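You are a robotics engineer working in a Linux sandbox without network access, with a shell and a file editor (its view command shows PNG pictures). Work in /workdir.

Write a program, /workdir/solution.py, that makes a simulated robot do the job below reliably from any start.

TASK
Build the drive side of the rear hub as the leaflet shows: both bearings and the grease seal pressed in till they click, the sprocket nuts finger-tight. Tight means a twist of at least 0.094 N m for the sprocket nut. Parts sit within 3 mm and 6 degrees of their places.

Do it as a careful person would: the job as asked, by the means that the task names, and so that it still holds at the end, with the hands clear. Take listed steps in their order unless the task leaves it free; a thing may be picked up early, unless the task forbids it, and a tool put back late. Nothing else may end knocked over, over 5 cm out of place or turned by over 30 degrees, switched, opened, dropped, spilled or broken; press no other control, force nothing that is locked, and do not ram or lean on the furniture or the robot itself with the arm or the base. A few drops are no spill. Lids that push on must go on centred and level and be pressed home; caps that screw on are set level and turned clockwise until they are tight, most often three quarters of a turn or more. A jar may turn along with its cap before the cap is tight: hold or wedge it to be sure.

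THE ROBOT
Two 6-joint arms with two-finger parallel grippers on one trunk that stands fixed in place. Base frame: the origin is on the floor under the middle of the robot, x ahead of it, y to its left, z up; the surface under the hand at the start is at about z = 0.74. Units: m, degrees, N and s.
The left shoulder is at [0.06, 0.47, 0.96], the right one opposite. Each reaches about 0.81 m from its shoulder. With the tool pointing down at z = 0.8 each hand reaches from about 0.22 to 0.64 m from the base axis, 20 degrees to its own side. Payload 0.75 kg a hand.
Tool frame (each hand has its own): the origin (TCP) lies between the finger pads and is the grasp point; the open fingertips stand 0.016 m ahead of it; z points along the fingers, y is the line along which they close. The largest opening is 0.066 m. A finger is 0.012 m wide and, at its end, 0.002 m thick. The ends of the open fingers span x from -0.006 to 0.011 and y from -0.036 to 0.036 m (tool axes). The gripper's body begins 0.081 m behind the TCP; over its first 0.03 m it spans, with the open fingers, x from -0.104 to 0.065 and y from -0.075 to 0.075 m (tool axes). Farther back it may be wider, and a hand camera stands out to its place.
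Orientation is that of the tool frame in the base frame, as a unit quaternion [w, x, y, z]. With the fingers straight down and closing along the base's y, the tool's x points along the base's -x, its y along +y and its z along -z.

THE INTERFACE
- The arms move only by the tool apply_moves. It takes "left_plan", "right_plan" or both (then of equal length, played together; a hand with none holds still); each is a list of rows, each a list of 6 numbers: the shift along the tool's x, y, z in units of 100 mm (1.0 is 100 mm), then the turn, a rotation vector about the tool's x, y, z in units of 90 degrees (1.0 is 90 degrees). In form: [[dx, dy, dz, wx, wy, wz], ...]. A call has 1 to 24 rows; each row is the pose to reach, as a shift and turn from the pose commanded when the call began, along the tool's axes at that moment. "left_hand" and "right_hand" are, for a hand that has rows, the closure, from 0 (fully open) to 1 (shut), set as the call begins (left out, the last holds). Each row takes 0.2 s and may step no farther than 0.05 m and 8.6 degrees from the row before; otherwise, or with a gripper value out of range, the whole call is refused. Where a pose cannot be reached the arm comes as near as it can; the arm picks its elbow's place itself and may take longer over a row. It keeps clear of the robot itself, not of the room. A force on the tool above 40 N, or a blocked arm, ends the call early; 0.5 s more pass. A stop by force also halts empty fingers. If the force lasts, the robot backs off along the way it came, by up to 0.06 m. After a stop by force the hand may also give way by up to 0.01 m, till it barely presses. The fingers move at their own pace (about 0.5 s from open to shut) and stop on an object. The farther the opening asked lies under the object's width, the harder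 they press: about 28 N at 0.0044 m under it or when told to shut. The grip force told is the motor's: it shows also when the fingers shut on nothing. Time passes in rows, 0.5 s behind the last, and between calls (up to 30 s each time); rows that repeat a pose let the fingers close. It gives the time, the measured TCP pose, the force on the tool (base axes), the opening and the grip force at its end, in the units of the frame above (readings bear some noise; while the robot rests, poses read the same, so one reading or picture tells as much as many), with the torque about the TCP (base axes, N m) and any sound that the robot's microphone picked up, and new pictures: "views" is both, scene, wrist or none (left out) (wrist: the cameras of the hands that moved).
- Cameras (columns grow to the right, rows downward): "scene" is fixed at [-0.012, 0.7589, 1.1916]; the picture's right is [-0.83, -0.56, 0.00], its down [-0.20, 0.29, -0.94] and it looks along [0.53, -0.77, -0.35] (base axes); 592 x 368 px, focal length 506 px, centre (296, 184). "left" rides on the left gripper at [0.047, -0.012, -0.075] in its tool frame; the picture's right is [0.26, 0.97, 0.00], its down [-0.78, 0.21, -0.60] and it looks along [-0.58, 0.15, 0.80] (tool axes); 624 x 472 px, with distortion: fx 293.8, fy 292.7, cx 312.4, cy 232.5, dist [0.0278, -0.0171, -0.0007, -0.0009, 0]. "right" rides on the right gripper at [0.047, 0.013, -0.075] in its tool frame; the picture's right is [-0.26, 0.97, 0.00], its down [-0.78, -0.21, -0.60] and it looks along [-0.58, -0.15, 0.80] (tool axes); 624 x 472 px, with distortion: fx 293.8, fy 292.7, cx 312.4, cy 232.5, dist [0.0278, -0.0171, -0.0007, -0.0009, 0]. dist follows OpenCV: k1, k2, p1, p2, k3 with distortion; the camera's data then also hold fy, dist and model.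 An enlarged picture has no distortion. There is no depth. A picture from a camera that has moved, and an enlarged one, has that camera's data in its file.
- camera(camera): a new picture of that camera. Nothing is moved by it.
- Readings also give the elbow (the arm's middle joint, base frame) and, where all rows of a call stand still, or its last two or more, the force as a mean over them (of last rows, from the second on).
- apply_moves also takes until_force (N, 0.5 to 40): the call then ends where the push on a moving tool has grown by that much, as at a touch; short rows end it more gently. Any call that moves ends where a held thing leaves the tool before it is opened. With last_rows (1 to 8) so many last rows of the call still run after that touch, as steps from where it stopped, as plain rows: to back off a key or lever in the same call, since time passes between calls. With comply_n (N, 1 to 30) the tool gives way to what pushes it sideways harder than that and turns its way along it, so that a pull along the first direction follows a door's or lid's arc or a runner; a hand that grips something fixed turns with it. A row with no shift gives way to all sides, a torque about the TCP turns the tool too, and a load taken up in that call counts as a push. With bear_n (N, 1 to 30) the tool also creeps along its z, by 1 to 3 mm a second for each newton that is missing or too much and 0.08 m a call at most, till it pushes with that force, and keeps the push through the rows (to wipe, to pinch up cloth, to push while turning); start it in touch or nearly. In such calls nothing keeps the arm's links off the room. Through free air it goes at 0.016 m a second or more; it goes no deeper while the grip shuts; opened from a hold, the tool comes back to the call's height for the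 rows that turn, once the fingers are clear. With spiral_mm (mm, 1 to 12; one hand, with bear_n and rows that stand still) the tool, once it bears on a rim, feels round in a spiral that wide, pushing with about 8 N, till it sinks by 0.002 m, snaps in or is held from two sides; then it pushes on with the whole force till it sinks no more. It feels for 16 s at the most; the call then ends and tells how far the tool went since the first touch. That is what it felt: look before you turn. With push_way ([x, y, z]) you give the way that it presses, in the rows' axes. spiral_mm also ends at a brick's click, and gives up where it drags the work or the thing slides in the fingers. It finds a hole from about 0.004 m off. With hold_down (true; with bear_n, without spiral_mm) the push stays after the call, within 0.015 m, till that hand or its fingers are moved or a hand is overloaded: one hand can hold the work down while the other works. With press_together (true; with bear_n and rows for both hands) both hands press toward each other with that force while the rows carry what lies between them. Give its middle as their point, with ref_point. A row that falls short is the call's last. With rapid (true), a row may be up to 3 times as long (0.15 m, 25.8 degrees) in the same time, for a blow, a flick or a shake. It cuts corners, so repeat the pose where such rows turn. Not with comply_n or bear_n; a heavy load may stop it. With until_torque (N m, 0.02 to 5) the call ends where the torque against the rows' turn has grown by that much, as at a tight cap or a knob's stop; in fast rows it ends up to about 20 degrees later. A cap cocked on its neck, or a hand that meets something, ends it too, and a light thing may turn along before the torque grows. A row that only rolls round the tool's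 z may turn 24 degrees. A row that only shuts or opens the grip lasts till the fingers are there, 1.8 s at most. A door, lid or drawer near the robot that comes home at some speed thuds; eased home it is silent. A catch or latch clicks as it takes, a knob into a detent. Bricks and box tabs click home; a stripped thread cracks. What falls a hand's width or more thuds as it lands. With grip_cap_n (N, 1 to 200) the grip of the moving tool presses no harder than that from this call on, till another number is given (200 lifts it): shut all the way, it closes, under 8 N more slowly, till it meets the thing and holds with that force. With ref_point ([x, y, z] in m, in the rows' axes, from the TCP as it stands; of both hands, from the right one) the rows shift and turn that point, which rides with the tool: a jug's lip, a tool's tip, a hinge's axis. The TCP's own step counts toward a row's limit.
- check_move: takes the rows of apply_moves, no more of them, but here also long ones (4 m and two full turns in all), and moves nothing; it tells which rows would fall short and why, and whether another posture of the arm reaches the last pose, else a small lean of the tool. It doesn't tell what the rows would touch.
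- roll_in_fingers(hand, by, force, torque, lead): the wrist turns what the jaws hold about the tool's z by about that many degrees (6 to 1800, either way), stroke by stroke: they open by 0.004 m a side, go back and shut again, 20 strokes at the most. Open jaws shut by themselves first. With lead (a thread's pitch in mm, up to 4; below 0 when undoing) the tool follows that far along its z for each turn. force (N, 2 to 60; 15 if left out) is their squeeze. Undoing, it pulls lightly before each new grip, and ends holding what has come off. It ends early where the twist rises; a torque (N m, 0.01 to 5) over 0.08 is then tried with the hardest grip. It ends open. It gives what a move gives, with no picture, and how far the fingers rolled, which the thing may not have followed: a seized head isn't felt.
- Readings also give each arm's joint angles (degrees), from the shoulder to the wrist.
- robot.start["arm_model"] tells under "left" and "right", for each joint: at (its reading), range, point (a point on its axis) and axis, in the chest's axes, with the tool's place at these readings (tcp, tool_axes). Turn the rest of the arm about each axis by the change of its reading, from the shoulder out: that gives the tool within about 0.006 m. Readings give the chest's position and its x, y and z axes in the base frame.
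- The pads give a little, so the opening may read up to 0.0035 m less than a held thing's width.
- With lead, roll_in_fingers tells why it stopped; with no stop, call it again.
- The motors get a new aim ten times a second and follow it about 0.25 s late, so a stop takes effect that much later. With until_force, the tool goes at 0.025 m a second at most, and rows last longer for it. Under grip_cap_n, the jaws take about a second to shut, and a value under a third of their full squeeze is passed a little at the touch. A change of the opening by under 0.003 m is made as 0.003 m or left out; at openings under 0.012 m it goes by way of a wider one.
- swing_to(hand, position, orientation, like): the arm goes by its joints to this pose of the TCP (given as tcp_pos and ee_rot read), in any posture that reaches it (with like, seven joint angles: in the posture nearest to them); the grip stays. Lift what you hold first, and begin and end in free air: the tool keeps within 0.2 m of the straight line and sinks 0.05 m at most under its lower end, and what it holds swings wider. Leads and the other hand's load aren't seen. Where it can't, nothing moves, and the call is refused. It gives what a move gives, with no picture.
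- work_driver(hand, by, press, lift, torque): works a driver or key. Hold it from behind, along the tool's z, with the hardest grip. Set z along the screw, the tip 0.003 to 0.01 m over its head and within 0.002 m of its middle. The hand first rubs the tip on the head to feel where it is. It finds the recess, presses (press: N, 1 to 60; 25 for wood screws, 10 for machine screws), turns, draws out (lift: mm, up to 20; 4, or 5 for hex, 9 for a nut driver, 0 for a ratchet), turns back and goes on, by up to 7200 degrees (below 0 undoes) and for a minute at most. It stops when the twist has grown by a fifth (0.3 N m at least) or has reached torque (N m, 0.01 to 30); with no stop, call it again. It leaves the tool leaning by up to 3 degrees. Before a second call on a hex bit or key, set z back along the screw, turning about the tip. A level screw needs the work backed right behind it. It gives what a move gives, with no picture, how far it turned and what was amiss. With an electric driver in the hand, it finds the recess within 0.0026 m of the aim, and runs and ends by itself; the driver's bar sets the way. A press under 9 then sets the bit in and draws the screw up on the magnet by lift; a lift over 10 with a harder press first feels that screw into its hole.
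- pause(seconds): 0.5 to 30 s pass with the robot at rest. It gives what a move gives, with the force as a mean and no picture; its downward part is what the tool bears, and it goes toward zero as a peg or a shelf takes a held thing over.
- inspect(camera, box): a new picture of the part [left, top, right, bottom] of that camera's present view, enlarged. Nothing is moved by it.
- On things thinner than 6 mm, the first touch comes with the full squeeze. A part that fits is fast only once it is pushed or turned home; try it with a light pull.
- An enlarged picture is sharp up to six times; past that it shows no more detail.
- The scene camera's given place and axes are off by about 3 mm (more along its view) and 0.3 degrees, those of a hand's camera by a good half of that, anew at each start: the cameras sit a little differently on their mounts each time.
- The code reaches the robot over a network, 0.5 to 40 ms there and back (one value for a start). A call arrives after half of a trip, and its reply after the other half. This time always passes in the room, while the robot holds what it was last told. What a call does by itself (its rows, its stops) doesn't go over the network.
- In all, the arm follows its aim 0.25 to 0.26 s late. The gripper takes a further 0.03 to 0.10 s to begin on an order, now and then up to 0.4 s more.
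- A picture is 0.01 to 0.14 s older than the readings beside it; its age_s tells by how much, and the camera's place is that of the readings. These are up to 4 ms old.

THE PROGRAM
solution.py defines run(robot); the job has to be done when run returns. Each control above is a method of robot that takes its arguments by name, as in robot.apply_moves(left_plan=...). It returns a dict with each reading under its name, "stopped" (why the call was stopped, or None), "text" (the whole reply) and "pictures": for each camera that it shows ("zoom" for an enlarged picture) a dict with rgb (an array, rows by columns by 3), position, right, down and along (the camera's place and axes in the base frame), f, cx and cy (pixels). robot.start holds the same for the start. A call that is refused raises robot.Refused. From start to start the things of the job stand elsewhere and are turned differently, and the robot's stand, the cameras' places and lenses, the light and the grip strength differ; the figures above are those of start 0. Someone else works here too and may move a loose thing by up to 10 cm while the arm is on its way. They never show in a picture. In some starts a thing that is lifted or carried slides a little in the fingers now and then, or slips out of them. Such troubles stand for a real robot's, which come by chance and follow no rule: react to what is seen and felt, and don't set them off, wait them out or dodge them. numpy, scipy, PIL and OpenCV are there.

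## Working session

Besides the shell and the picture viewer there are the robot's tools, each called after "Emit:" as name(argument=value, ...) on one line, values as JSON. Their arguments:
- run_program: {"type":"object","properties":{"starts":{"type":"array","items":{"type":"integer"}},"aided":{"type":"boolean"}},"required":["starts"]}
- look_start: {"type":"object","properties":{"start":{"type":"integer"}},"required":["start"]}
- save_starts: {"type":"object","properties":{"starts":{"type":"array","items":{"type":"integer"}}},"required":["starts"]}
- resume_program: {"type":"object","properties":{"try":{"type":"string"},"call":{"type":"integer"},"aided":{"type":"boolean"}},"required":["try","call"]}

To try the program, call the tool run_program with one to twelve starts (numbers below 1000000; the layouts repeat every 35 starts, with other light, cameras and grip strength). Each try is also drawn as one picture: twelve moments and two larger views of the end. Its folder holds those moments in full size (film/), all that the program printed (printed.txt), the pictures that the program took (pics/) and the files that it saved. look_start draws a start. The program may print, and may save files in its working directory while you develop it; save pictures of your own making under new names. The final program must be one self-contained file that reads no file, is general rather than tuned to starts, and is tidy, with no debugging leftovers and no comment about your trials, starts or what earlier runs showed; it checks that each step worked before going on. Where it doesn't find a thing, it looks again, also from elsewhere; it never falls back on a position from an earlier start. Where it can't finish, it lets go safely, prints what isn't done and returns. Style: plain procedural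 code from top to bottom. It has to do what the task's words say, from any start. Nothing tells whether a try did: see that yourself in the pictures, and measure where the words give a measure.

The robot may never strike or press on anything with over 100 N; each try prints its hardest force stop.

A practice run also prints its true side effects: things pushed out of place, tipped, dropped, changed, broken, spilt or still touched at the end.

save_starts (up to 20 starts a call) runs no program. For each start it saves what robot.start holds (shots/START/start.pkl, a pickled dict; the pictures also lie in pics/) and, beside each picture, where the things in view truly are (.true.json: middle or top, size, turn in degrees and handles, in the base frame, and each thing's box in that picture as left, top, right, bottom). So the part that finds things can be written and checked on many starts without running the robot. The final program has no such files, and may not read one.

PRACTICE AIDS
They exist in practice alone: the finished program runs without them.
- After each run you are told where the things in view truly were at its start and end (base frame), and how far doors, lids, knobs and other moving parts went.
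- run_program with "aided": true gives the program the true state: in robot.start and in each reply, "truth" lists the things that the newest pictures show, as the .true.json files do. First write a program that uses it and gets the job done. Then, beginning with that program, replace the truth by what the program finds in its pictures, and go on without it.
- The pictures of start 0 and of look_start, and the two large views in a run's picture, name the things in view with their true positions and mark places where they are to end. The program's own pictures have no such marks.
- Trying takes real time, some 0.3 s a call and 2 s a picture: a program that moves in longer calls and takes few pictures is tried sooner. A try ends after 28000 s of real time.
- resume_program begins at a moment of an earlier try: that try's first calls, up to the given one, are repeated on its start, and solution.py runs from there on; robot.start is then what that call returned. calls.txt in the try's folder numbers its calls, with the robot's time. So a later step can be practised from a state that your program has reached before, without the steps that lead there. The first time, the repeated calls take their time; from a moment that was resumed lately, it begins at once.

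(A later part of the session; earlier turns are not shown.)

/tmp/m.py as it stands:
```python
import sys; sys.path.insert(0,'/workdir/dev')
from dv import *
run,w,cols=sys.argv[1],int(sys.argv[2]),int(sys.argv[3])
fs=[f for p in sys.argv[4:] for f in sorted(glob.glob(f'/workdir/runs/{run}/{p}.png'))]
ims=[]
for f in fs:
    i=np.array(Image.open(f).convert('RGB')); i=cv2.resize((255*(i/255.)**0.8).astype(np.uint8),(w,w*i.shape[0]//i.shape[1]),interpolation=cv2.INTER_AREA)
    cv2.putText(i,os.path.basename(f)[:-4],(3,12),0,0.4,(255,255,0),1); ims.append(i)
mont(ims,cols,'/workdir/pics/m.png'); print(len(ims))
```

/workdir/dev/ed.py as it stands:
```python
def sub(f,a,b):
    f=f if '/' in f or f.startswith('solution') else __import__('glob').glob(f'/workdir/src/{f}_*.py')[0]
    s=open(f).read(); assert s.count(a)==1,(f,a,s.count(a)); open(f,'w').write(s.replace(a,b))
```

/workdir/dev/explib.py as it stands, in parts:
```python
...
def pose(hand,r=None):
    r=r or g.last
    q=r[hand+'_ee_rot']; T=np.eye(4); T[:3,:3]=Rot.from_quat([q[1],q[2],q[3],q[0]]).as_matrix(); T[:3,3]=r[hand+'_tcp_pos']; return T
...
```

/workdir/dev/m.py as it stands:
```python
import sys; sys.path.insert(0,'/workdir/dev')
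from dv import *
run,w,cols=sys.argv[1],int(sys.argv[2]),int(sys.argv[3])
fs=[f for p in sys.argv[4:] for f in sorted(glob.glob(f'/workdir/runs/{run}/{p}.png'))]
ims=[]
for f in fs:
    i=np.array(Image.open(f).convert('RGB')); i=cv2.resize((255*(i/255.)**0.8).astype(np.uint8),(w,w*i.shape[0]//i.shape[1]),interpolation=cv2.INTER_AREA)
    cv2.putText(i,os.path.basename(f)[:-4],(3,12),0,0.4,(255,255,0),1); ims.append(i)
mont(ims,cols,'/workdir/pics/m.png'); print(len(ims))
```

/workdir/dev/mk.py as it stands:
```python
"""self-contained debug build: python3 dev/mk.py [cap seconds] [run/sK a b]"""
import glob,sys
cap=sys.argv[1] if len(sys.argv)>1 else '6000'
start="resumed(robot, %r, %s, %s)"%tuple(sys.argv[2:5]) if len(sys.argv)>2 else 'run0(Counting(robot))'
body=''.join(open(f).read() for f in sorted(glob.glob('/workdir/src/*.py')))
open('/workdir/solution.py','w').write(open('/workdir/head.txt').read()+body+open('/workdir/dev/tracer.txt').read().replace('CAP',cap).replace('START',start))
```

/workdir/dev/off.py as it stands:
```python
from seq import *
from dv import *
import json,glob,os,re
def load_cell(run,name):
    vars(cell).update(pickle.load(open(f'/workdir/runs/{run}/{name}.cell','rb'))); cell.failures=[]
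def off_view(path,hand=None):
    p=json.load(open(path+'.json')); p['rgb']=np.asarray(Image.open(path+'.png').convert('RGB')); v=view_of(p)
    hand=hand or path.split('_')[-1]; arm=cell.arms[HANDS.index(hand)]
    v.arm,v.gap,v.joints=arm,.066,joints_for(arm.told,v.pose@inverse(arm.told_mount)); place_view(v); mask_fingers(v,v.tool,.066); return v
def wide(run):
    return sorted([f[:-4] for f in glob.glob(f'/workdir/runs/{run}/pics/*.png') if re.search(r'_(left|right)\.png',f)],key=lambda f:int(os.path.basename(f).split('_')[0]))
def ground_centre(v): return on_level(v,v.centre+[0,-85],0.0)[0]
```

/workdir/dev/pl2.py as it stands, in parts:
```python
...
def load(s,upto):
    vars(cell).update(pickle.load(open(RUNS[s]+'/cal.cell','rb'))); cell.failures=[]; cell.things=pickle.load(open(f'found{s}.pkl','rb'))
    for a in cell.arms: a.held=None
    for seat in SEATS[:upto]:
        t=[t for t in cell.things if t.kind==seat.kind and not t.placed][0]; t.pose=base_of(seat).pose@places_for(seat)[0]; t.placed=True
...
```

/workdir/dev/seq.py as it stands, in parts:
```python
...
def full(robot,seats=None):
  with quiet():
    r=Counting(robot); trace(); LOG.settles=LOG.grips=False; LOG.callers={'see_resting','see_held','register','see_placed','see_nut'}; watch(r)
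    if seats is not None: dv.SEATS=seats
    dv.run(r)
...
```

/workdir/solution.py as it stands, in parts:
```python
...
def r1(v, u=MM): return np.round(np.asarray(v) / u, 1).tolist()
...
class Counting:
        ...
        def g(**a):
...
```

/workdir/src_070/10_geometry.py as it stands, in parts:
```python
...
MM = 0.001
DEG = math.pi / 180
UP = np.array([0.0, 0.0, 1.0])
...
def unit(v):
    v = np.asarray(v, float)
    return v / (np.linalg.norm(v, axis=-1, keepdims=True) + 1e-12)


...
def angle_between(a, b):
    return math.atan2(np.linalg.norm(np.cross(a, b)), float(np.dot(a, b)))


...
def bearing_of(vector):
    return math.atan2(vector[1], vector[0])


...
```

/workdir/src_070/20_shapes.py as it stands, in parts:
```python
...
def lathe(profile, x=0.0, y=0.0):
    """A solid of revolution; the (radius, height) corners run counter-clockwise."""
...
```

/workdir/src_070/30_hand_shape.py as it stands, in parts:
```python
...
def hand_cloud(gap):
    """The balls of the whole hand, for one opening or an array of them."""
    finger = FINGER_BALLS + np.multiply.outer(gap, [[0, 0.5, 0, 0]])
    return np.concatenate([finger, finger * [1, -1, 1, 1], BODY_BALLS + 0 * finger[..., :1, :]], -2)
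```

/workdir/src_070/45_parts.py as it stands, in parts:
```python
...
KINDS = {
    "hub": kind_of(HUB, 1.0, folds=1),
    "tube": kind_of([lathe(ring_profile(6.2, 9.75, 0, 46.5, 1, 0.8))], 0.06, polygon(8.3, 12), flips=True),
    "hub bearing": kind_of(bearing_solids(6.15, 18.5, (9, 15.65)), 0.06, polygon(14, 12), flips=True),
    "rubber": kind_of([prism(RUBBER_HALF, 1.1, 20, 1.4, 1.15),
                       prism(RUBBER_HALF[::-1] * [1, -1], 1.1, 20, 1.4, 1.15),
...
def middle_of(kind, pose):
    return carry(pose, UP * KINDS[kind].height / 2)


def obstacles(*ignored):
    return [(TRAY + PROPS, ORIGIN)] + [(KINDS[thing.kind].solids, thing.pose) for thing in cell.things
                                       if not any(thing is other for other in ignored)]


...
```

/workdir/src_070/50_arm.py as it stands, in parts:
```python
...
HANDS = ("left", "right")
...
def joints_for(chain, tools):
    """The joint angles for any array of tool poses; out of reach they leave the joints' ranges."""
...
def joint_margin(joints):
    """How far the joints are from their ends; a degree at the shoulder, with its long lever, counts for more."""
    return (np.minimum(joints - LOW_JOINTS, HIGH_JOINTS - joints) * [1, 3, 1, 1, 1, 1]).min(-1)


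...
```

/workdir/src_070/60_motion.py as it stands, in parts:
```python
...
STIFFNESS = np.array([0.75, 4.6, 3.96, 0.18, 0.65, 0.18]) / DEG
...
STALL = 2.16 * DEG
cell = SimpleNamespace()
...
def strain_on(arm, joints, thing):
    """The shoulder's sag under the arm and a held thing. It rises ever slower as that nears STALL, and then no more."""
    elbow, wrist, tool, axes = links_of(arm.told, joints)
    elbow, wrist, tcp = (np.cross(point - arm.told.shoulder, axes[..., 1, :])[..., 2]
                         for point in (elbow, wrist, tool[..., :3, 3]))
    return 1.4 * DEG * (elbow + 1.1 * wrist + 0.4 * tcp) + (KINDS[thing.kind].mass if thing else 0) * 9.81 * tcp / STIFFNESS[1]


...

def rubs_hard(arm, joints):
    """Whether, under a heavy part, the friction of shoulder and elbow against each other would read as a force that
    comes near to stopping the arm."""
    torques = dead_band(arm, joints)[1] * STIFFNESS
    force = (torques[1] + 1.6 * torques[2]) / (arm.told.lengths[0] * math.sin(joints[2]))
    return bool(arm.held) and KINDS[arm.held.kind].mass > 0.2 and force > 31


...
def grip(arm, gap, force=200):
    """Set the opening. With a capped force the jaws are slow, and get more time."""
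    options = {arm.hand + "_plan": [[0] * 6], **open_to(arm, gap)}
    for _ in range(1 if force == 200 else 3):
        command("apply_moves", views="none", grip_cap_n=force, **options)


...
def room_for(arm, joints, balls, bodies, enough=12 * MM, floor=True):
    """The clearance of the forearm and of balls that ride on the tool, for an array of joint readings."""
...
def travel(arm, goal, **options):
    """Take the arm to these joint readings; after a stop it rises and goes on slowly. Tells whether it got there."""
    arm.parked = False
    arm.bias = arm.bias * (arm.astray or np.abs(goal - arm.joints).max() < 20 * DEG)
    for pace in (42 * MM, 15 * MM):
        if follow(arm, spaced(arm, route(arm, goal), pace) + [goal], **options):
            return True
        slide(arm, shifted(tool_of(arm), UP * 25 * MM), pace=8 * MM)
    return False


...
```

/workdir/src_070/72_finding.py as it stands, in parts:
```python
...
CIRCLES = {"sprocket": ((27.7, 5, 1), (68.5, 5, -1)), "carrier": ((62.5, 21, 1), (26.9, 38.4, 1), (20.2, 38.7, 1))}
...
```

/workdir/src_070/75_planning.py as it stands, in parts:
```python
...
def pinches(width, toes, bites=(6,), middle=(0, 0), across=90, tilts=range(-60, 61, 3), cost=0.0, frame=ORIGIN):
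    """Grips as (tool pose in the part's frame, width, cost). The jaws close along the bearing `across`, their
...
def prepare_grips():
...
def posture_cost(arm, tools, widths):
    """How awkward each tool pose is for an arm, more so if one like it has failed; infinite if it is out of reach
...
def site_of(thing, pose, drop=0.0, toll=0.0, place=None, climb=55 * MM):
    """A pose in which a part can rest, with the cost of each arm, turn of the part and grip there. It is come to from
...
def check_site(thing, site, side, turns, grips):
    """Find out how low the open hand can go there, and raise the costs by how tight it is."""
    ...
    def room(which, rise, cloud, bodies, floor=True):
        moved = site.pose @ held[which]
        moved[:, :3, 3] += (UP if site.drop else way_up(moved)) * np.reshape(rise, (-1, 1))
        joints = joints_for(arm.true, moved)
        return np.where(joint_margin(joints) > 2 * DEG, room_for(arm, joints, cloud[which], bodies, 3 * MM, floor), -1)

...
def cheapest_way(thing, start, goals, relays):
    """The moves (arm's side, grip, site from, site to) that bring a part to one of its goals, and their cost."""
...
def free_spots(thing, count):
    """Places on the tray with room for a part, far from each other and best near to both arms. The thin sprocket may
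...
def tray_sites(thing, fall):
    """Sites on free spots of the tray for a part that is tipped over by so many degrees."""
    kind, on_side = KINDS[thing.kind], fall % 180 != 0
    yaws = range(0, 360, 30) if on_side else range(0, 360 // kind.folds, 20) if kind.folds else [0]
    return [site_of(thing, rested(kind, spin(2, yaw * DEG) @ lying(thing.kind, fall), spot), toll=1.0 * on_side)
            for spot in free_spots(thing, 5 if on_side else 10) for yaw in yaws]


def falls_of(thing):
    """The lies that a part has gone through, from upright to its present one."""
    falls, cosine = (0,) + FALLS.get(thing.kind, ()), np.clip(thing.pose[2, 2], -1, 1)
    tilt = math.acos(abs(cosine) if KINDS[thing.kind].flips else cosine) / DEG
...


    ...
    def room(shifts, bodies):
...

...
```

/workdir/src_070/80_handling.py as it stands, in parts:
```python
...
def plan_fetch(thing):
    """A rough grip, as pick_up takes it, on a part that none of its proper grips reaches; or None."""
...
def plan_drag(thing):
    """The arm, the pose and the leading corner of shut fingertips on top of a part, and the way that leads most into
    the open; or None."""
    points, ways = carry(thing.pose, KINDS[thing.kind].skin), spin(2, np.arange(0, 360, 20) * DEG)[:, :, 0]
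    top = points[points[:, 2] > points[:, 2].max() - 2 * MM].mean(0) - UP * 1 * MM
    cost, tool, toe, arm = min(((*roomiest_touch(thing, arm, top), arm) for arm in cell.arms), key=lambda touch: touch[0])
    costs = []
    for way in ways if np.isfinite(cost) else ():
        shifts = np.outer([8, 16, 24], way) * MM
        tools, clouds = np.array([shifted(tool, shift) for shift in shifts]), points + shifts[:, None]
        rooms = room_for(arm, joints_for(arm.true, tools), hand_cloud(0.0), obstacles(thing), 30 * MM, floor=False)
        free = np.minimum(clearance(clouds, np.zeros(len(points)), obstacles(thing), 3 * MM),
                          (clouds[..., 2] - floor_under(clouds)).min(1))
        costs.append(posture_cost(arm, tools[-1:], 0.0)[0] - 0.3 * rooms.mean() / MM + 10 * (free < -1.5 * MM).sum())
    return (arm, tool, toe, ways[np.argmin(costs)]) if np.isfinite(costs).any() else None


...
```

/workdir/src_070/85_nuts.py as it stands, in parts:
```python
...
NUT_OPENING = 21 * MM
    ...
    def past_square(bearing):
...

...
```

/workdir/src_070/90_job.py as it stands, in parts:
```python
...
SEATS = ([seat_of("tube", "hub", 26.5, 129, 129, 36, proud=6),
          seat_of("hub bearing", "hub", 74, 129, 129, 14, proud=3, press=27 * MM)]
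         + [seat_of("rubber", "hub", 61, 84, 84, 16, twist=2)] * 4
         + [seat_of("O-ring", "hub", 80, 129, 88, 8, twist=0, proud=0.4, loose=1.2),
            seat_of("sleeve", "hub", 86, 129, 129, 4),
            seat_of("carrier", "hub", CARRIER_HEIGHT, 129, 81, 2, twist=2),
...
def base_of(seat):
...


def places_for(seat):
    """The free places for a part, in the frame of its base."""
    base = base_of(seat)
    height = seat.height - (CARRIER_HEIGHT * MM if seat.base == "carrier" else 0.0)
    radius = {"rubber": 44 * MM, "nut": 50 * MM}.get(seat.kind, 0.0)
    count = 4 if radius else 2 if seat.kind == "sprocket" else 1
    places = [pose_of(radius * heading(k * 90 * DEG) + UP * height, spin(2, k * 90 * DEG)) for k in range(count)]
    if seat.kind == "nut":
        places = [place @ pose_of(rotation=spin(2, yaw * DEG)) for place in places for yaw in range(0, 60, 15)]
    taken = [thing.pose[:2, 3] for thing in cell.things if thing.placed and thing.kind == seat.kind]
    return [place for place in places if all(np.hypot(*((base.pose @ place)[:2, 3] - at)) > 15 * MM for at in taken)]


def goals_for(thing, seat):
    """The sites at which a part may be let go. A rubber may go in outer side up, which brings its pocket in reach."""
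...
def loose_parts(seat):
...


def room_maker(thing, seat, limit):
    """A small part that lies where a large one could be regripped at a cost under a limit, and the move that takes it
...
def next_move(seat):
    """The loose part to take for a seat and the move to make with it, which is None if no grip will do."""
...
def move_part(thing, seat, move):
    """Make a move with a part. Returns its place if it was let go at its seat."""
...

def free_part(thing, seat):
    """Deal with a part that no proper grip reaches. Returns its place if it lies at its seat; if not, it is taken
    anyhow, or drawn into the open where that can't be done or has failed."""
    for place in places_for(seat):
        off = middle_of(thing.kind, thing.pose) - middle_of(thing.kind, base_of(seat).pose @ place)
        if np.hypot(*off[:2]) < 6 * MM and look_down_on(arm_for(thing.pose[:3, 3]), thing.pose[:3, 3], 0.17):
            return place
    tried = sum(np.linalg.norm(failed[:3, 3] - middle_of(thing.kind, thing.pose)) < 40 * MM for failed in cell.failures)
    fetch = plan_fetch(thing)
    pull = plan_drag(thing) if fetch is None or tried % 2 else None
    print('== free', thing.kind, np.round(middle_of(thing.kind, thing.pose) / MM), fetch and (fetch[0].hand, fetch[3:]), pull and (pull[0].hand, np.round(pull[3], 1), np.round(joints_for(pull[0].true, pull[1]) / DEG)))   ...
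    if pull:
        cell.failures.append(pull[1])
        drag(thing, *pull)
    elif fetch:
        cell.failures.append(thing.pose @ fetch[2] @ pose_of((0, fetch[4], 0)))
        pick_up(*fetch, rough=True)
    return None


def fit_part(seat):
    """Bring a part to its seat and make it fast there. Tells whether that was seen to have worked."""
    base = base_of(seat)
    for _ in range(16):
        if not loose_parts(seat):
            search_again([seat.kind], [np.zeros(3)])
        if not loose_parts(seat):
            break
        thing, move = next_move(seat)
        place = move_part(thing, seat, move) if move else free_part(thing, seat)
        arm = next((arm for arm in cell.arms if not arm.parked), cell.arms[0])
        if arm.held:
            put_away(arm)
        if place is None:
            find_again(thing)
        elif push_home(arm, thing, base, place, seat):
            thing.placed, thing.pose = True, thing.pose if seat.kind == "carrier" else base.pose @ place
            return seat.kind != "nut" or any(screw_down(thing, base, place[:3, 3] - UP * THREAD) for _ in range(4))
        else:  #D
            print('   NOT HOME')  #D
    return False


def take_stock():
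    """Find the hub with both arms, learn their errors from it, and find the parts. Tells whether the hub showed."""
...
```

```bash
cd /workdir/dev; export OMP_NUM_THREADS=1; cat > pl14.py <<'EOF'
from off import *
import time
prepare_grips()
def strain(th,m,end):
    side,n,here,there=m; s=(here,there)[end]; K=KINDS[th.kind]; t=s.cost[side,:,n].argmin(); arm=cell.arms[side]
    j=joints_for(arm.true,s.pose@K.turns[t]@K.grips[n]); return f"{r1(s.pose[:2,3])} c{s.cost[side,t,n]:.1f} s{strain_on(arm,j,th)/STALL:.3f}"
for run in sys.argv[2:]:
    k=int(sys.argv[1]); load_cell(run,f's{k-1}'); seat=SEATS[k]; t=time.time()
    print(run,[(x.kind,np.round(x.pose[:2,3]/MM).astype(int).tolist()) for x in cell.things if not x.placed and x.pose[1,3]<0.03 and x.kind!=seat.kind])
    for it in range(5):
        th,m=next_move(seat)
        if m is None: print('  none'); break
        print('  ',th.kind,HANDS[m[0]],strain(th,m,0),'->',strain(th,m,1),round(time.time()-t),flush=True)
        if m[3].place is not None: break
        th.pose=m[3].pose
EOF
python3 pl14.py 8 070_start22 070_start23 070_start24 068_start42
```

```text
070_start22 [('sprocket', [-106, -270]), ('seal', [-10, -352]), ('carrier bearing', [98, -309]), ('nut', [-163, -97]), ('nut', [-199, -119])]
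   carrier right [45.2, -185.1] c3.1 s0.899 -> [24.2, -175.9] c1.9 s0.893 1
   carrier left [24.2, -175.9] c8.7 s0.929 -> [0.0, 0.0] c1.4 s0.758 1
070_start23 [('sprocket', [-107, -269]), ('carrier bearing', [103, -296]), ('seal', [-181, -177]), ('nut', [-130, -92]), ('nut', [-145, 28])]
   carrier right [44.5, -185.3] c0.5 s0.872 -> [-25.8, -155.9] c0.5 s0.865 1
   carrier left [-25.8, -155.9] c6.9 s0.911 -> [0.0, 0.0] c1.8 s0.821 2
070_start24 [('sprocket', [-107, -271]), ('carrier bearing', [65, -336]), ('nut', [-99, -113]), ('seal', [-141, -162]), ('nut', [-212, -107]), ('nut', [-189, -48]), ('nut', [-148, 8])]
   carrier right [44.8, -186.0] c0.6 s0.878 -> [-25.8, -155.9] c0.5 s0.828 1
   carrier left [-25.8, -155.9] c6.9 s0.911 -> [0.0, 0.0] c1.8 s0.823 2
068_start42 [('sprocket', [-108, -270]), ('seal', [37, -324]), ('carrier bearing', [-81, -154]), ('nut', [-124, -97]), ('nut', [-179, -8])]
   carrier bearing right [-80.6, -154.3] c0.3 s0.774 -> [-160.9, -151.0] c0.3 s0.748 1
   carrier right [44.6, -185.3] c14.3 s0.949 -> [-25.8, -155.9] c3.8 s0.907 2
   carrier left [-25.8, -155.9] c4.7 s0.912 -> [0.0, 0.0] c1.1 s0.832 2
```

```bash
cd /workdir/dev; export OMP_NUM_THREADS=1; cat > t_rm.py <<'EOF'
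from off import *
prepare_grips()
load_cell('070_start22','s7'); seat=SEATS[8]; thing=loose_parts(seat)[0]
known = cell.things
small = [other for other in known if not other.placed and other.kind not in (*CIRCLES, "driver")]
cell.things = [other for other in known if not any(other is each for each in small)]
print([r1(s[:2]) for s in free_spots(thing,10)])
relays = tray_sites(thing, 0)
print([(r1(s.pose[:2,3]),np.round(s.cost.min((1,2)),1)) for s in relays[::5]])
moves, cost = cheapest_way(thing, site_of(thing, thing.pose), goals_for(thing, seat), relays)
print(cost,[r1(m[3].pose[:3,3]) for m in moves])
cell.things=known
print(room_maker(thing,seat,21))
for o in small:
    if o.kind=='nut' and o.pose[1,3]<0:
        print(r1(o.pose[:3,3]),falls_of(o),[r1(s[:2]) for s in free_spots(o,10)])
EOF
python3 t_rm.py
```

```text
[[24.2, -175.9], [74.2, -175.9], [54.2, -225.9], [64.2, -275.9], [-145.8, 164.1], [-95.8, 184.1], [-45.8, 184.1], [4.2, 184.1], [-45.8, 234.1], [54.2, 174.1]]
[([24.2, -175.9], array([6.9, 1.7])), ([74.2, -175.9], array([20.9,  7.5])), ([54.2, -225.9], array([inf, 1.1])), ([64.2, -275.9], array([inf, 0.4])), ([-145.8, 164.1], array([0.2, inf])), ([-95.8, 184.1], array([0.2, inf])), ([-45.8, 184.1], array([0.2, inf])), ([4.2, 184.1], array([0.2, inf])), ([-45.8, 234.1], array([0.2, inf])), ([54.2, 174.1], array([0.2, inf]))]
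25.139734933128114 [[24.2, -175.9, 0.0], [0.0, 0.0, 68.8]]
None
[-162.8, -96.6, 0.0] (0,) [[-162.2, -152.3], [-112.2, -152.3], [-152.2, -102.3], [-62.2, -152.3], [-172.2, -52.3], [-172.2, -202.3], [-172.2, -2.3], [-122.2, -62.3], [-22.2, -122.3], [-92.2, -102.3]]
[-198.8, -118.8, -9.0] (0,) [[-172.2, -152.3], [-122.2, -152.3], [-72.2, -152.3], [-122.2, -102.3], [-172.2, -52.3], [-172.2, -202.3], [-32.2, -122.3], [-172.2, -2.3], [-122.2, -52.3], [-42.2, -192.3]]
```

```bash
cd /workdir/dev; export OMP_NUM_THREADS=1; cat > t_25.py <<'EOF'
from off import *
prepare_grips()
load_cell('070_start25','s4'); seat=SEATS[5]; thing=loose_parts(seat)[0]; K=KINDS['rubber']; arm=cell.arms[0]
print(r1(thing.pose[:3,3]),np.round(thing.pose[:3,:3],2),r1(arm.true.shoulder))
print([(x.kind,np.round(x.pose[:2,3]/MM).astype(int).tolist()) for x in cell.things if not x.placed and x.pose[1,3]>0.03])
tools=thing.pose@K.grips
c=posture_cost(arm,tools,K.widths); j=joints_for(arm.true,tools); m=joint_margin(j)
for k in np.argsort(-m)[:14]: print(k,K.widths[k]/MM,round(c[k],1),round(m[k]/DEG,1),np.round(j[k]/DEG),round(angle_between(tools[k][:3,2],-UP)/DEG),round(tools[k][2,1],2))
s=site_of(thing,thing.pose); ok=np.flatnonzero(np.isfinite(s.cost[0,0])); print(len(ok))
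if len(ok): check_site(thing,s,0,np.zeros(len(ok),int),ok); print(s.cost[0,0,ok])
EOF
python3 t_25.py; cd ..; python3 dev/m.py 070_start25 420 3 f041 f042 f044 f047 f051 f056
```

```text
[126.6, 172.9, -3.4] [[ 0.88  0.22  0.43]
 [-0.25  0.97  0.  ]
 [-0.41 -0.11  0.9 ]] [-520.3, 418.8, 213.6]
[('rubber', [127, 173]), ('nut', [31, 142]), ('nut', [-104, 134]), ('sleeve', [-130, 353]), ('driver', [-140, 300]), ('nut', [-186, 262]), ('O-ring', [70, 300])]
654 34.3 2.5 20.2 [-17.  76.  35.  -6.  34.  -2.] 36 -0.11
244 34.3 2.8 16.7 [-22.  77.  31.  -1.  37. -10.] 36 -0.11
652 34.3 2.9 13.6 [-17.  78.  29.  -6.  41.  -2.] 33 -0.11
242 34.3 3.8 8.4 [-22.  80.  24.  -2.  44.  -9.] 33 -0.11
650 34.3 inf 3.3 [-17.  81.  21.  -6.  49.  -2.] 30 -0.11
245 34.3 inf -3.7 [-22.  76.  34.  -1.  35. 170.] 36 0.11
243 34.3 inf -4.9 [-22.  78.  27.  -2.  42. 171.] 33 0.11
240 34.3 inf -5.2 [-21.  84.  14.  -3.  52.  -8.] 30 -0.11
241 34.3 inf -5.6 [-22.  82.  19.  -3.  49. 172.] 30 0.11
649 34.3 inf -11.6 [-17.  84.  14.  -6.  55. 178.] 27 0.11
655 34.3 inf -11.7 [-17.  75.  37.  -6.  33. 178.] 36 0.11
651 34.3 inf -11.8 [-17.  80.  25.  -6.  46. 178.] 30 0.11
653 34.3 inf -11.8 [-17.  77.  32.  -6.  39. 178.] 33 0.11
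648 34.3 inf -18.9 [-17.  89.   5.  -6.  60.  -3.] 27 -0.11
4
[inf inf inf inf]
6
```

View /workdir/pics/m.png

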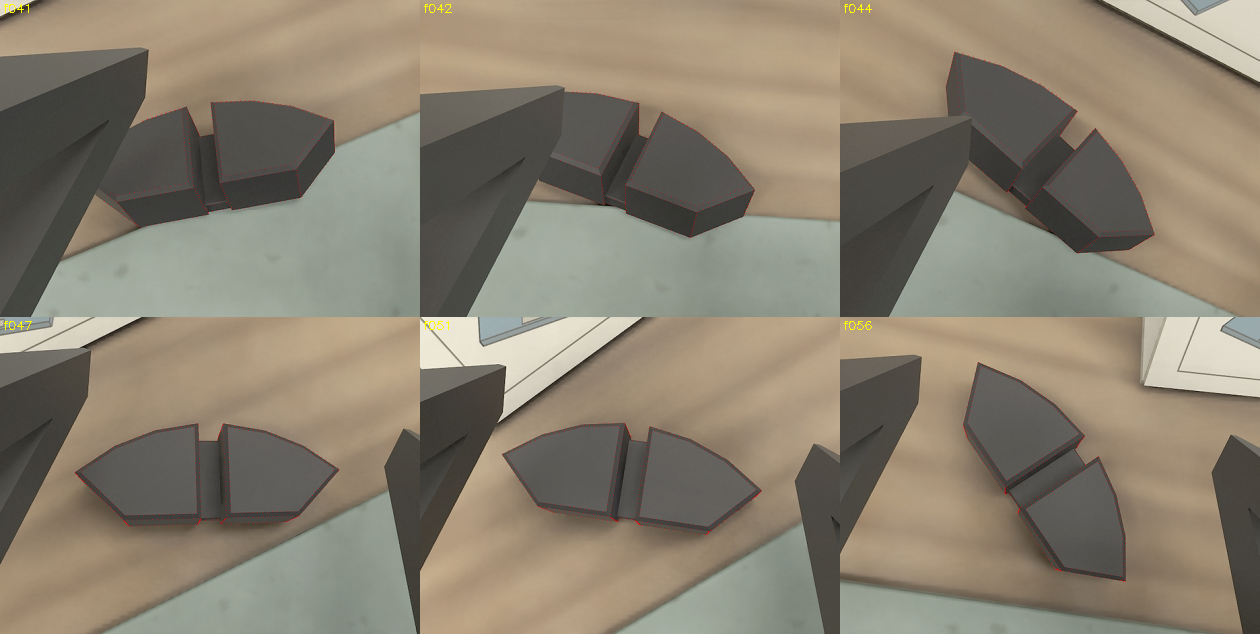

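```bash
cd /workdir/dev; export OMP_NUM_THREADS=1; cat ../src/30_hand_shape.py; cat > t_25b.py <<'EOF'
from off import *
prepare_grips()
load_cell('070_start25','s4'); seat=SEATS[5]; thing=loose_parts(seat)[0]; K=KINDS['rubber']; arm=cell.arms[0]
for f in ('041','044','047','051'):
    thing.pose=pickle.load(open(f'../runs/070_start25/v{f}.pkl','rb'))['found']
    print(f,r1(thing.pose[:3,3]),round(bearing_of(thing.pose[:3,0])/DEG))
    for toe in (13,14.5,16):
      for mid in (22.4,23.4):
        G=np.array([g[0] for side in(-1,1) for g in pinches(34.3,(toe,),middle=(0,side*mid),tilts=range(-72,73,3))]); tools=thing.pose@G
        c=posture_cost(arm,tools,.0343); ok=np.argsort(c)[:min(4,np.isfinite(c).sum())]
        if not len(ok): print('  none',toe); continue
        j=joints_for(arm.true,tools[ok])
        print('  ',toe,mid,np.round(c[ok],1),[r1(room_for(arm,j,hand_cloud(.0343+s*MM),[(K.solids,thing.pose)],.005,False)) for s in (6,8)],r1(room_for(arm,j,hand_cloud(.0423),obstacles(thing),.005)))
EOF
python3 t_25b.py; grep -h "== rubber.* w 34" ../runs/0[56]*/log.txt ../runs/07*/log.txt | cut -c1-150 | head
```

```text
# Cross-sections of a finger in the tool's frame: z, least x, most x, inner y, outer y (from the finger's tip).
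FINGER = np.array([(16, -3.5, 8.5, 0, 2), (0, -8, 12, 1, 8.5), (-20, -14.5, 16, 3, 16.5), (-36, -20, 20, 4.5, 23),
                   (-43, -23, 26, 5.2, 25), (-52, -25, 28, 6, 26), (-72, -22, 22, 4, 25)]) * MM


def finger_sections(gap):
    """The corners of those cross-sections, by finger, section and corner."""
    return np.array([[[(x, side * (gap / 2 + y), z) for x in (x0, x1) for y in (y0, y1)]
                      for z, x0, x1, y0, y1 in FINGER] for side in (-1, 1)])


def mask_fingers(view, tool, gap):
    margin = 2 * round(view.focal[0] * 0.008) + 1
    for finger in pixels_of(view, carry(tool, finger_sections(gap))):
        for near, far in zip(finger, finger[1:]):
            hull = cv2.convexHull(np.round(np.clip(np.vstack([near, far]), -9000, 9000)).astype(np.int32))
            cv2.fillConvexPoly(view.blind, hull, 1)
            cv2.polylines(view.blind, [hull], True, 1, margin)


def hand_balls():
    """Balls (x, y, z, radius) that fill one finger, measured from its tip's inner face, and the hand's body."""
    finger = []
    for z in np.array([16, 13.5, 11, 8, 4, 0, -5, -10, -16, -22, -29, -36, -43, -52, -62, -72]) * MM:
        x0, x1, y0, y1 = (np.interp(-z, -FINGER[:, 0], column) for column in FINGER.T[1:])
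        finger += [(x, y, z, max(0.0, -0.04 * z)) for x in np.linspace(x0, x1, 5) for y in (y0, y1)]
    body = [(x, y, z, 13) for x in (-16, 16) for y in np.linspace(-67, 67, 9) for z in (-86, -102)]
    body += [(56, y, -85, 18) for y in (-13, 0, 13)]
    body += [(x, y, z, 14) for x, z in ((-58, -118), (-75, -113), (-92, -108), (-102, -121)) for y in (-14, 0, 14)]
    body += [(0, 0, z, 45) for z in (-135, -170, -205)]
    return np.array(finger), np.array(body) * MM


FINGER_BALLS, BODY_BALLS = hand_balls()


def hand_cloud(gap):
    """The balls of the whole hand, for one opening or an array of them."""
    finger = FINGER_BALLS + np.multiply.outer(gap, [[0, 0.5, 0, 0]])
    return np.concatenate([finger, finger * [1, -1, 1, 1], BODY_BALLS + 0 * finger[..., :1, :]], -2)
041 [126.1, 173.2, -0.9] -15
   13 22.4 [2.5 2.6 2.7 2.8] [[-1.0, -1.0, -1.0, -1.0], [-2.0, -2.0, -2.0, -2.0]] [5.0, 5.0, 5.0, 5.0]
   13 23.4 [2.5 2.6 2.7 2.8] [[-0.1, -0.3, -0.0, -0.3], [-1.0, -1.0, -1.0, -1.0]] [5.0, 5.0, 5.0, 5.0]
   14.5 22.4 [2.5 2.6 2.8 2.8] [[-1.0, -1.0, -1.0, -1.0], [-1.8, -2.0, -2.0, -1.2]] [5.0, 5.0, 5.0, 5.0]
   14.5 23.4 [2.5 2.6 2.8 2.8] [[-0.1, -0.3, -0.0, -0.3], [-1.0, -1.0, -1.0, -1.0]] [5.0, 5.0, 5.0, 5.0]
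   16 22.4 [2.5 2.6 2.8 2.8] [[-0.3, -0.9, -0.9, 0.3], [-0.4, -0.9, -0.9, -0.4]] [5.0, 5.0, 5.0, 5.0]
   16 23.4 [1.8 2.5 2.6 2.8] [[-0.5, -0.0, -0.0, -0.0], [-1.0, -0.3, -0.9, -0.9]] [5.0, 5.0, 5.0, 5.0]
044 [136.6, 189.1, -5.6] -19
   13 22.4 [2.7 2.8 2.8 2.8] [[-1.0, -1.0, -1.0, -1.0], [-1.5, -2.0, -1.5, -2.0]] [5.0, 5.0, 5.0, 5.0]
   13 23.4 [2.7 2.8 2.8 2.8] [[-0.0, -0.0, -0.0, -0.0], [-1.0, -1.0, -1.0, -1.0]] [5.0, 5.0, 5.0, 5.0]
   14.5 22.4 [2.8 2.8 2.8 2.8] [[0.0, -0.6, 0.0, -0.6], [-0.4, -0.6, -0.4, -0.6]] [5.0, 5.0, 5.0, 5.0]
   14.5 23.4 [2.8 2.8 2.8 2.8] [[0.0, -0.0, 0.0, -0.0], [0.0, -0.6, 0.0, -0.6]] [5.0, 5.0, 5.0, 5.0]
   16 22.4 [2.8 2.8 2.8 2.8] [[0.6, 0.6, 0.6, 0.6], [-0.3, -0.4, -0.4, -0.3]] [5.0, 5.0, 5.0, 5.0]
   16 23.4 [2.8 2.8 2.8 2.8] [[0.4, 0.4, 0.3, 0.3], [0.6, 0.6, 0.6, 0.6]] [5.0, 5.0, 5.0, 5.0]
047 [147.8, 140.0, -8.8] -24
   13 22.4 [4.3 4.3 4.5 4.7] [[-0.4, -0.4, 0.2, 0.2], [-0.4, -0.4, -0.4, -0.4]] [5.0, 5.0, 5.0, 5.0]
   13 23.4 [4.3 4.3 4.5 4.7] [[-0.0, -0.0, 0.2, 0.2], [-0.4, -0.4, 0.2, 0.2]] [5.0, 5.0, 5.0, 5.0]
   14.5 22.4 [4.3 4.3 4.4 4.7] [[0.6, 0.6, 0.6, 0.6], [-0.4, -0.4, -0.4, -0.4]] [5.0, 5.0, 5.0, 5.0]
   14.5 23.4 [4.3 4.3 4.4 4.7] [[0.4, 0.3, 0.4, 0.3], [0.6, 0.6, 0.6, 0.6]] [5.0, 5.0, 5.0, 5.0]
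   16 22.4 [4.2 4.3 4.4 4.6] [[0.7, 0.7, 1.0, 1.0], [0.4, 0.4, 0.8, 0.8]] [5.0, 5.0, 5.0, 5.0]
   16 23.4 [4.2 4.3 4.4 4.6] [[0.4, 0.3, 0.4, 0.3], [0.7, 0.7, 1.0, 1.0]] [5.0, 5.0, 5.0, 5.0]
051 [157.6, 187.4, -9.4] -39
   13 22.4 [1.3 1.5 1.6 2. ] [[-0.9, -0.3, -1.0, -1.0], [-0.9, -0.4, -1.5, -2.0]] [5.0, 5.0, 3.2, -1.0]
   13 23.4 [1.3 1.5 1.6 2. ] [[-0.0, -0.0, -0.0, -0.0], [-0.9, -0.3, -1.0, -1.0]] [5.0, 5.0, 4.1, -1.0]
   14.5 22.4 [1.3 1.5 1.6 2. ] [[0.6, 0.6, 0.0, -0.6], [-0.4, -0.4, -0.4, -0.6]] [5.0, 5.0, 3.7, 0.5]
   14.5 23.4 [1.3 1.5 1.6 2. ] [[0.4, 0.4, 0.0, -0.0], [0.6, 0.6, 0.0, -0.6]] [5.0, 5.0, 4.6, 0.5]
   16 22.4 [1.3 1.5 1.6 2. ] [[0.6, 0.7, 0.6, 0.6], [0.1, 0.4, -0.3, -0.4]] [5.0, 5.0, 4.3, 2.0]
   16 23.4 [1.3 1.5 1.6 1.9] [[0.4, 0.4, 0.4, 0.4], [0.6, 0.7, 0.6, 1.0]] [5.0, 5.0, 5.0, 5.0]
== rubber left [ 30. 360.   0.] t 0 -> [  0. -44.  74.] t 8 cost 0.2 1.3 tilt 9 1 w 34.3 rise 0
== rubber left [-38. 363.   0.] t 0 -> [-143.  177.    0.] t 0 cost 0.2 0.2 tilt 9 9 w 34.3 rise 0
== rubber left [-151.  362.    0.] t 0 -> [45.  0. 79.] t 22 cost 0.4 7.4 tilt 3 25 w 34.3 rise 6
== rubber left [-134.  363.    0.] t 0 -> [  0. -44.  74.] t 8 cost 0.2 3.0 tilt 3 11 w 34.3 rise 0
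== rubber left [-151.  361.    0.] t 0 -> [45. -0. 79.] t 22 cost 0.4 7.4 tilt 3 25 w 34.3 rise 6
== rubber left [ 31. 359.   0.] t 0 -> [-0. 44. 74.] t 8 cost 0.2 1.3 tilt 9 1 w 34.3 rise 0
== rubber left [-38. 364.   0.] t 0 -> [-126.  184.    0.] t 0 cost 0.2 0.2 tilt 9 9 w 34.3 rise 0
== rubber right [-59. -37.  84.] t 1 -> [ -1. -44.  61.] t 0 cost 0.7 1.6 tilt 8 9 w 34.3 rise 12
== rubber left [-134.  361.    0.] t 0 -> [-44.   0.  74.] t 8 cost 0.8 1.4 tilt 9 1 w 34.3 rise 0
```

```bash
cd /workdir/dev; export OMP_NUM_THREADS=1; grep -n "def set_up" -A22 ../src/70_looking.py; cat ed.py; python3 - <<'EOF'
from ed import sub
sub('85','''        """A tight nut stays behind the jaws, and winds up the hand's joint, which springs back as they open."""''',
'''        """A tight nut stays behind the jaws. Its twist shows as they open: the torque drops, and the hand's joint
        springs back unless that sticks."""''')
sub('85','''        before, wound, gripped = bearing_of(nut.pose[:3, 0]), arm.joints[5], arm.gap > 11 * MM
        w0, g0 = arm.wrench[5], arm.gap  #D
        grip(arm, NUT_OPENING)
        twist = (arm.joints[5] - wound) * STIFFNESS[5] / -grasp[2, 2]
        print('   twist', round(twist, 2), round(w0 - arm.wrench[5], 2), round(past_square(end) / DEG), round(g0 / MM, 1))  #D
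''','''        before, wound, torque, gripped = bearing_of(nut.pose[:3, 0]), arm.joints[5], arm.wrench[5], arm.gap > 11 * MM
        g0 = arm.gap  #D
        grip(arm, NUT_OPENING)
        twist = max((arm.joints[5] - wound) * STIFFNESS[5] / -grasp[2, 2], torque - arm.wrench[5] - 0.06)
        print('   twist', round((arm.joints[5] - wound) * STIFFNESS[5] / -grasp[2, 2], 2), round(torque - arm.wrench[5], 2), round(past_square(end) / DEG), round(g0 / MM, 1))  #D
''')
sub('90','''        if take_stock():
            while left and fit_part(left[0]):
                left.pop(0)
''','''        for seat in SEATS if take_stock() else ():
            if fit_part(seat):
                left.remove(seat)
            elif seat.kind != "nut":
                break
''')
sub('75','''    spots = np.stack(np.meshgrid(np.arange(x0, x1, 10 * MM), np.arange(y0, y1, 10 * MM), [0.0]), -1).reshape(-1, 3)''',
'''    step = (5 if thing.kind in CIRCLES else 10) * MM
    spots = np.stack(np.meshgrid(np.arange(x0, x1, step), np.arange(y0, y1, step), [0.0]), -1).reshape(-1, 3)''')
sub('75','(2000 if place is None else 30)','(4000 if place is None else 30)')
sub('90','room_maker(thing, seat, cost - 4) if thing.kind in CIRCLES and cost > 20','room_maker(thing, seat, cost - 3) if thing.kind in CIRCLES and cost > 17')
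sub('75','''                + pinches(34.3, (13,), middle=(0, side * 23.4), cost=5)
''','''                + pinches(34.3, (13,), middle=(0, side * 23.4), tilts=range(-24, 25, 3), cost=5)
                + pinches(34.3, (15.2,), middle=(0, side * 23), tilts=range(-63, 64, 3), cost=14)
''')
sub('75','''    left = np.flatnonzero(room(slice(None), 0, balls, [(kind.solids, site.pose)]) > 0.8 * MM)
''','''    least = -2 * MM if thing.kind == "rubber" else 0.8 * MM  # A finger wedges its way into a rubber's slot.
    left = np.flatnonzero(room(slice(None), 0, balls, [(kind.solids, site.pose)]) > least)
''')
EOF
grep -n "return np.where(joint_margin(joints) > 2 \* DEG" ../src/75_planning.py
```

```text
157:def set_up(robot):
158-    cell.robot, cell.clicks, cell.bumps, cell.mishaps, cell.failures = robot, 0, 0, [], []
159-    cell.hub = SimpleNamespace(kind="hub", pose=ORIGIN, placed=True)
160-    cell.things = [cell.hub]
161-    cell.arms = [new_arm(robot.start, hand) for hand in HANDS]
162-    take_readings(robot.start)
163-    for arm in cell.arms:
164-        arm.true.shoulder = arm.told.shoulder - [0.53, 0.05, 0.74 - TABLE]
165-        arm.aim, arm.astray, arm.parked = tool_at(arm.told, arm.joints), True, False
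166-        arm.bias, arm.held, arm.sightings = np.zeros(6), None, []
167-        arm.optics = view_of(robot.start["pictures"][arm.hand])
168-        arm.mount = arm.told_mount = inverse(arm.aim) @ arm.optics.pose
def sub(f,a,b):
    f=f if '/' in f or f.startswith('solution') else __import__('glob').glob(f'/workdir/src/{f}_*.py')[0]
    s=open(f).read(); assert s.count(a)==1,(f,a,s.count(a)); open(f,'w').write(s.replace(a,b))
127:        return np.where(joint_margin(joints) > 2 * DEG, room_for(arm, joints, cloud[which], bodies, 3 * MM, floor), -1)
```

```bash
cd /workdir/dev; export OMP_NUM_THREADS=1; python3 - <<'EOF'
from ed import sub
sub('90','''def free_part(thing, seat):
    """Deal with a part that no proper grip reaches. Returns its place if it lies at its seat; if not, it is taken
    anyhow, or drawn into the open where that can't be done or has failed."""''',
'''def free_part(thing, seat):
    """Deal with a part that no proper grip gets hold of. Returns its place if it lies at its seat; if not, it is taken
    anyhow, or drawn into the open where that can't be done or has just failed."""''')
sub('90','''    tried = sum(np.linalg.norm(failed[:3, 3] - middle_of(thing.kind, thing.pose)) < 40 * MM for failed in cell.failures)
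    fetch = plan_fetch(thing)
    pull = plan_drag(thing) if fetch is None or tried % 2 else None
''','''    fetch = plan_fetch(thing)
    pull = plan_drag(thing) if fetch is None or cell.fetched else None
    cell.fetched = not pull
''')
sub('90','''    base = base_of(seat)
    for _ in range(16):
''','''    base, cell.fetched, missed = base_of(seat), False, len(cell.failures)
    for _ in range(20):
''')
sub('90','''        place = move_part(thing, seat, move) if move else free_part(thing, seat)
''','''        if move and sum(np.hypot(*(failed - thing.pose)[:2, 3]) < 40 * MM for failed in cell.failures[missed:]) < 3:
            place = move_part(thing, seat, move)
        else:
            place, missed = free_part(thing, seat), len(cell.failures)
''')
sub('80','''        costs.append(posture_cost(arm, tools[-1:], 0.0)[0] - 0.3 * rooms.mean() / MM + 10 * (free < -1.5 * MM).sum())''',
'''        costs.append(0.5 * posture_cost(arm, tools[-1:], 0.0)[0] + 2.5 * way @ unit(top - arm.true.shoulder)
                     - 0.3 * rooms.mean() / MM + 10 * (free < -1.5 * MM).sum())''')
sub('80','''the way that leads most into
    the open; or None."""''','''the way that leads most into
    the open and into reach; or None."""''')
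sub('60','''    """Take the arm to these joint readings; after a stop it rises and goes on slowly. Tells whether it got there."""''',
'''    """Take the arm to these joint readings; after a stop it rises and goes on slowly, and does so more often under a
    heavy part, which makes its own friction stop it. Tells whether it got there."""''')
sub('60','''    for pace in (42 * MM, 15 * MM):
''','''    for pace in [42 * MM] + [15 * MM] * (7 if heavy(arm.held) else 1):
''')
sub('60','''def rubs_hard(arm, joints):''','''def heavy(thing):
    return bool(thing) and KINDS[thing.kind].mass > 0.2


def rubs_hard(arm, joints):''')
sub('60','return bool(arm.held) and KINDS[arm.held.kind].mass > 0.2 and force > 31','return heavy(arm.held) and force > 31')
EOF
python3 pl14.py 8 070_start22 070_start23 070_start24 070_start28 068_start42 068_start37 068_start38 068_start44 068_start48 068_start52; python3 pl14.py 5 070_start25
```

```text
070_start22 [('sprocket', [-106, -270]), ('seal', [-10, -352]), ('carrier bearing', [98, -309]), ('nut', [-163, -97]), ('nut', [-199, -119])]
   carrier right [45.2, -185.1] c4.8 s0.899 -> [-20.8, -155.9] c0.8 s0.870 1
   carrier left [-20.8, -155.9] c1.0 s0.873 -> [0.0, 0.0] c0.9 s0.763 1
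070_start23 [('sprocket', [-107, -269]), ('carrier bearing', [103, -296]), ('seal', [-181, -177]), ('nut', [-130, -92]), ('nut', [-145, 28])]
   nut right [-130.3, -92.4] c0.2 s0.721 -> [-52.2, -172.3] c0.2 s0.709 3
   seal right [-180.6, -177.1] c0.2 s0.680 -> [8.6, -301.5] c0.2 s0.670 4
   carrier right [44.5, -185.3] c0.5 s0.872 -> [-145.8, -130.9] c0.5 s0.820 5
   carrier left [-145.8, -130.9] c0.2 s0.857 -> [0.0, 0.0] c0.2 s0.854 5
070_start24 [('sprocket', [-107, -271]), ('carrier bearing', [65, -336]), ('nut', [-99, -113]), ('seal', [-141, -162]), ('nut', [-212, -107]), ('nut', [-189, -48]), ('nut', [-148, 8])]
   seal right [-141.4, -162.4] c0.2 s0.706 -> [8.6, -291.5] c0.2 s0.684 2
   nut right [-99.1, -113.0] c0.2 s0.728 -> [-52.2, -172.3] c0.2 s0.715 5
   nut left [-212.4, -107.2] c0.2 s0.673 -> [-152.2, -32.3] c0.2 s0.645 6
   carrier right [44.8, -186.0] c0.6 s0.871 -> [-145.8, -130.9] c0.6 s0.825 7
   carrier left [-145.8, -130.9] c0.2 s0.857 -> [0.0, 0.0] c0.2 s0.853 7
070_start28 [('sprocket', [-107, -270]), ('seal', [-31, -341]), ('carrier bearing', [128, -295]), ('nut', [-68, -115]), ('nut', [-121, 21]), ('nut', [-201, 2])]
   carrier right [45.7, -186.1] c6.7 s0.907 -> [-145.8, -135.9] c0.9 s0.837 1
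   carrier left [-145.8, -135.9] c0.2 s0.817 -> [0.0, 0.0] c0.2 s0.819 1
068_start42 [('sprocket', [-108, -270]), ('seal', [37, -324]), ('carrier bearing', [-81, -154]), ('nut', [-124, -97]), ('nut', [-179, -8])]
   nut left [-124.3, -97.4] c0.2 s0.716 -> [-142.2, -32.3] c0.2 s0.658 1
   carrier bearing right [-80.6, -154.3] c0.3 s0.774 -> [-0.9, -271.0] c0.3 s0.757 3
   carrier right [44.6, -185.3] c26.7 s0.949 -> [-145.8, -130.9] c0.9 s0.868 4
   carrier left [-145.8, -130.9] c0.2 s0.837 -> [0.0, 0.0] c0.2 s0.866 4
068_start37 [('sprocket', [-108, -270]), ('seal', [-56, -338]), ('carrier bearing', [14, -341]), ('nut', [-187, -25])]
   carrier right [60.0, -225.1] c0.3 s0.872 -> [-145.8, -130.9] c0.3 s0.801 1
   carrier left [-145.8, -130.9] c0.2 s0.866 -> [0.0, 0.0] c0.2 s0.850 1
068_start38 [('sprocket', [-107, -270]), ('carrier bearing', [132, -310]), ('seal', [-59, -184]), ('nut', [-106, -107]), ('nut', [-190, -75])]
   nut right [-106.0, -106.9] c0.2 s0.727 -> [-22.2, -222.3] c0.2 s0.685 2
   nut right [-189.5, -75.4] c0.2 s0.706 -> [-112.2, -272.3] c0.2 s0.655 4
   carrier right [48.1, -165.6] c1.5 s0.882 -> [-145.8, -130.9] c0.7 s0.789 5
   carrier left [-145.8, -130.9] c0.2 s0.861 -> [0.0, 0.0] c0.2 s0.843 5
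068_start44 [('sprocket', [-107, -270]), ('seal', [19, -325]), ('carrier bearing', [79, -315]), ('nut', [-159, -108]), ('nut', [-179, -43]), ('nut', [-199, -10]), ('nut', [130, 11])]
   nut left [-159.0, -107.7] c0.2 s0.700 -> [-132.2, -32.3] c0.2 s0.676 2
   carrier right [44.4, -184.9] c0.6 s0.876 -> [-145.8, -130.9] c0.5 s0.824 3
   carrier left [-145.8, -130.9] c0.2 s0.850 -> [0.0, 0.0] c0.2 s0.844 3
068_start48 [('sprocket', [-107, -270]), ('carrier bearing', [26, -291]), ('seal', [-6, -437]), ('nut', [-42, -132])]
   carrier left [44.8, -184.7] c0.9 s0.878 -> [0.0, 0.0] c0.7 s0.737 0
068_start52 [('sprocket', [-107, -270]), ('seal', [-63, -421]), ('carrier bearing', [80, -301]), ('nut', [-176, -121])]
   nut right [-175.9, -121.5] c0.2 s0.666 -> [-52.2, -172.3] c0.2 s0.714 2
   carrier right [45.0, -185.5] c1.4 s0.881 -> [-145.8, -130.9] c0.6 s0.810 3
   carrier left [-145.8, -130.9] c2.6 s0.886 -> [0.0, 0.0] c0.9 s0.882 3
070_start25 [('carrier', [97, -172]), ('sprocket', [-107, -270]), ('seal', [-58, -324]), ('carrier bearing', [127, -307]), ('nut', [-185, -36]), ('collar', [-140, -57])]
   rubber left [126.6, 172.9] c2.9 s0.805 -> [-145.8, 64.1] c6.1 s0.600 1
   rubber left [-145.8, 64.1] c0.8 s0.616 -> [-0.0, -44.1] c3.3 s0.789 2
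```

```bash
cd /workdir/dev; export OMP_NUM_THREADS=1; python3 - <<'EOF'
from ed import sub
sub('45','PROPS = [lathe([(31, 0), (48, 0), (48, 9.8), (31, 9.8)], -107, -270)]','PROP = np.array([-107, -270])\nPROPS = [lathe([(31, 0), (48, 0), (48, 9.8), (31, 9.8)], *PROP)]')
sub('75','room = np.full(len(spots), 0.1)','room = np.hypot(*(spots[:, :2] - PROP * MM).T) - 48 * MM')
EOF
python3 pl14.py 8 068_start38; grep "DONE rubber" ../runs/070_start25/log.txt | tail -1;  grep "DONE sleeve" ../runs/070_start23/log.txt ../runs/068_start42/log.txt; cd ..; python3 dev/mk.py 1500 070_start25/s4 5 6
```

```text
068_start38 [('sprocket', [-107, -270]), ('carrier bearing', [132, -310]), ('seal', [-59, -184]), ('nut', [-106, -107]), ('nut', [-190, -75])]
   nut right [-106.0, -106.9] c0.2 s0.727 -> [-22.2, -222.3] c0.2 s0.685 2
   nut right [-189.5, -75.4] c0.2 s0.706 -> [7.8, -262.3] c0.2 s0.715 4
   carrier right [48.1, -165.6] c1.5 s0.882 -> [-145.8, -130.9] c0.7 s0.789 5
   carrier left [-145.8, -130.9] c0.2 s0.861 -> [0.0, 0.0] c0.2 s0.843 5
DONE rubber sim 510 real 1237 call 297 f40
../runs/070_start23/log.txt:DONE sleeve sim 616 real 1406 call 388 f111
../runs/068_start42/log.txt:DONE sleeve sim 633 real 1588 call 396
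```

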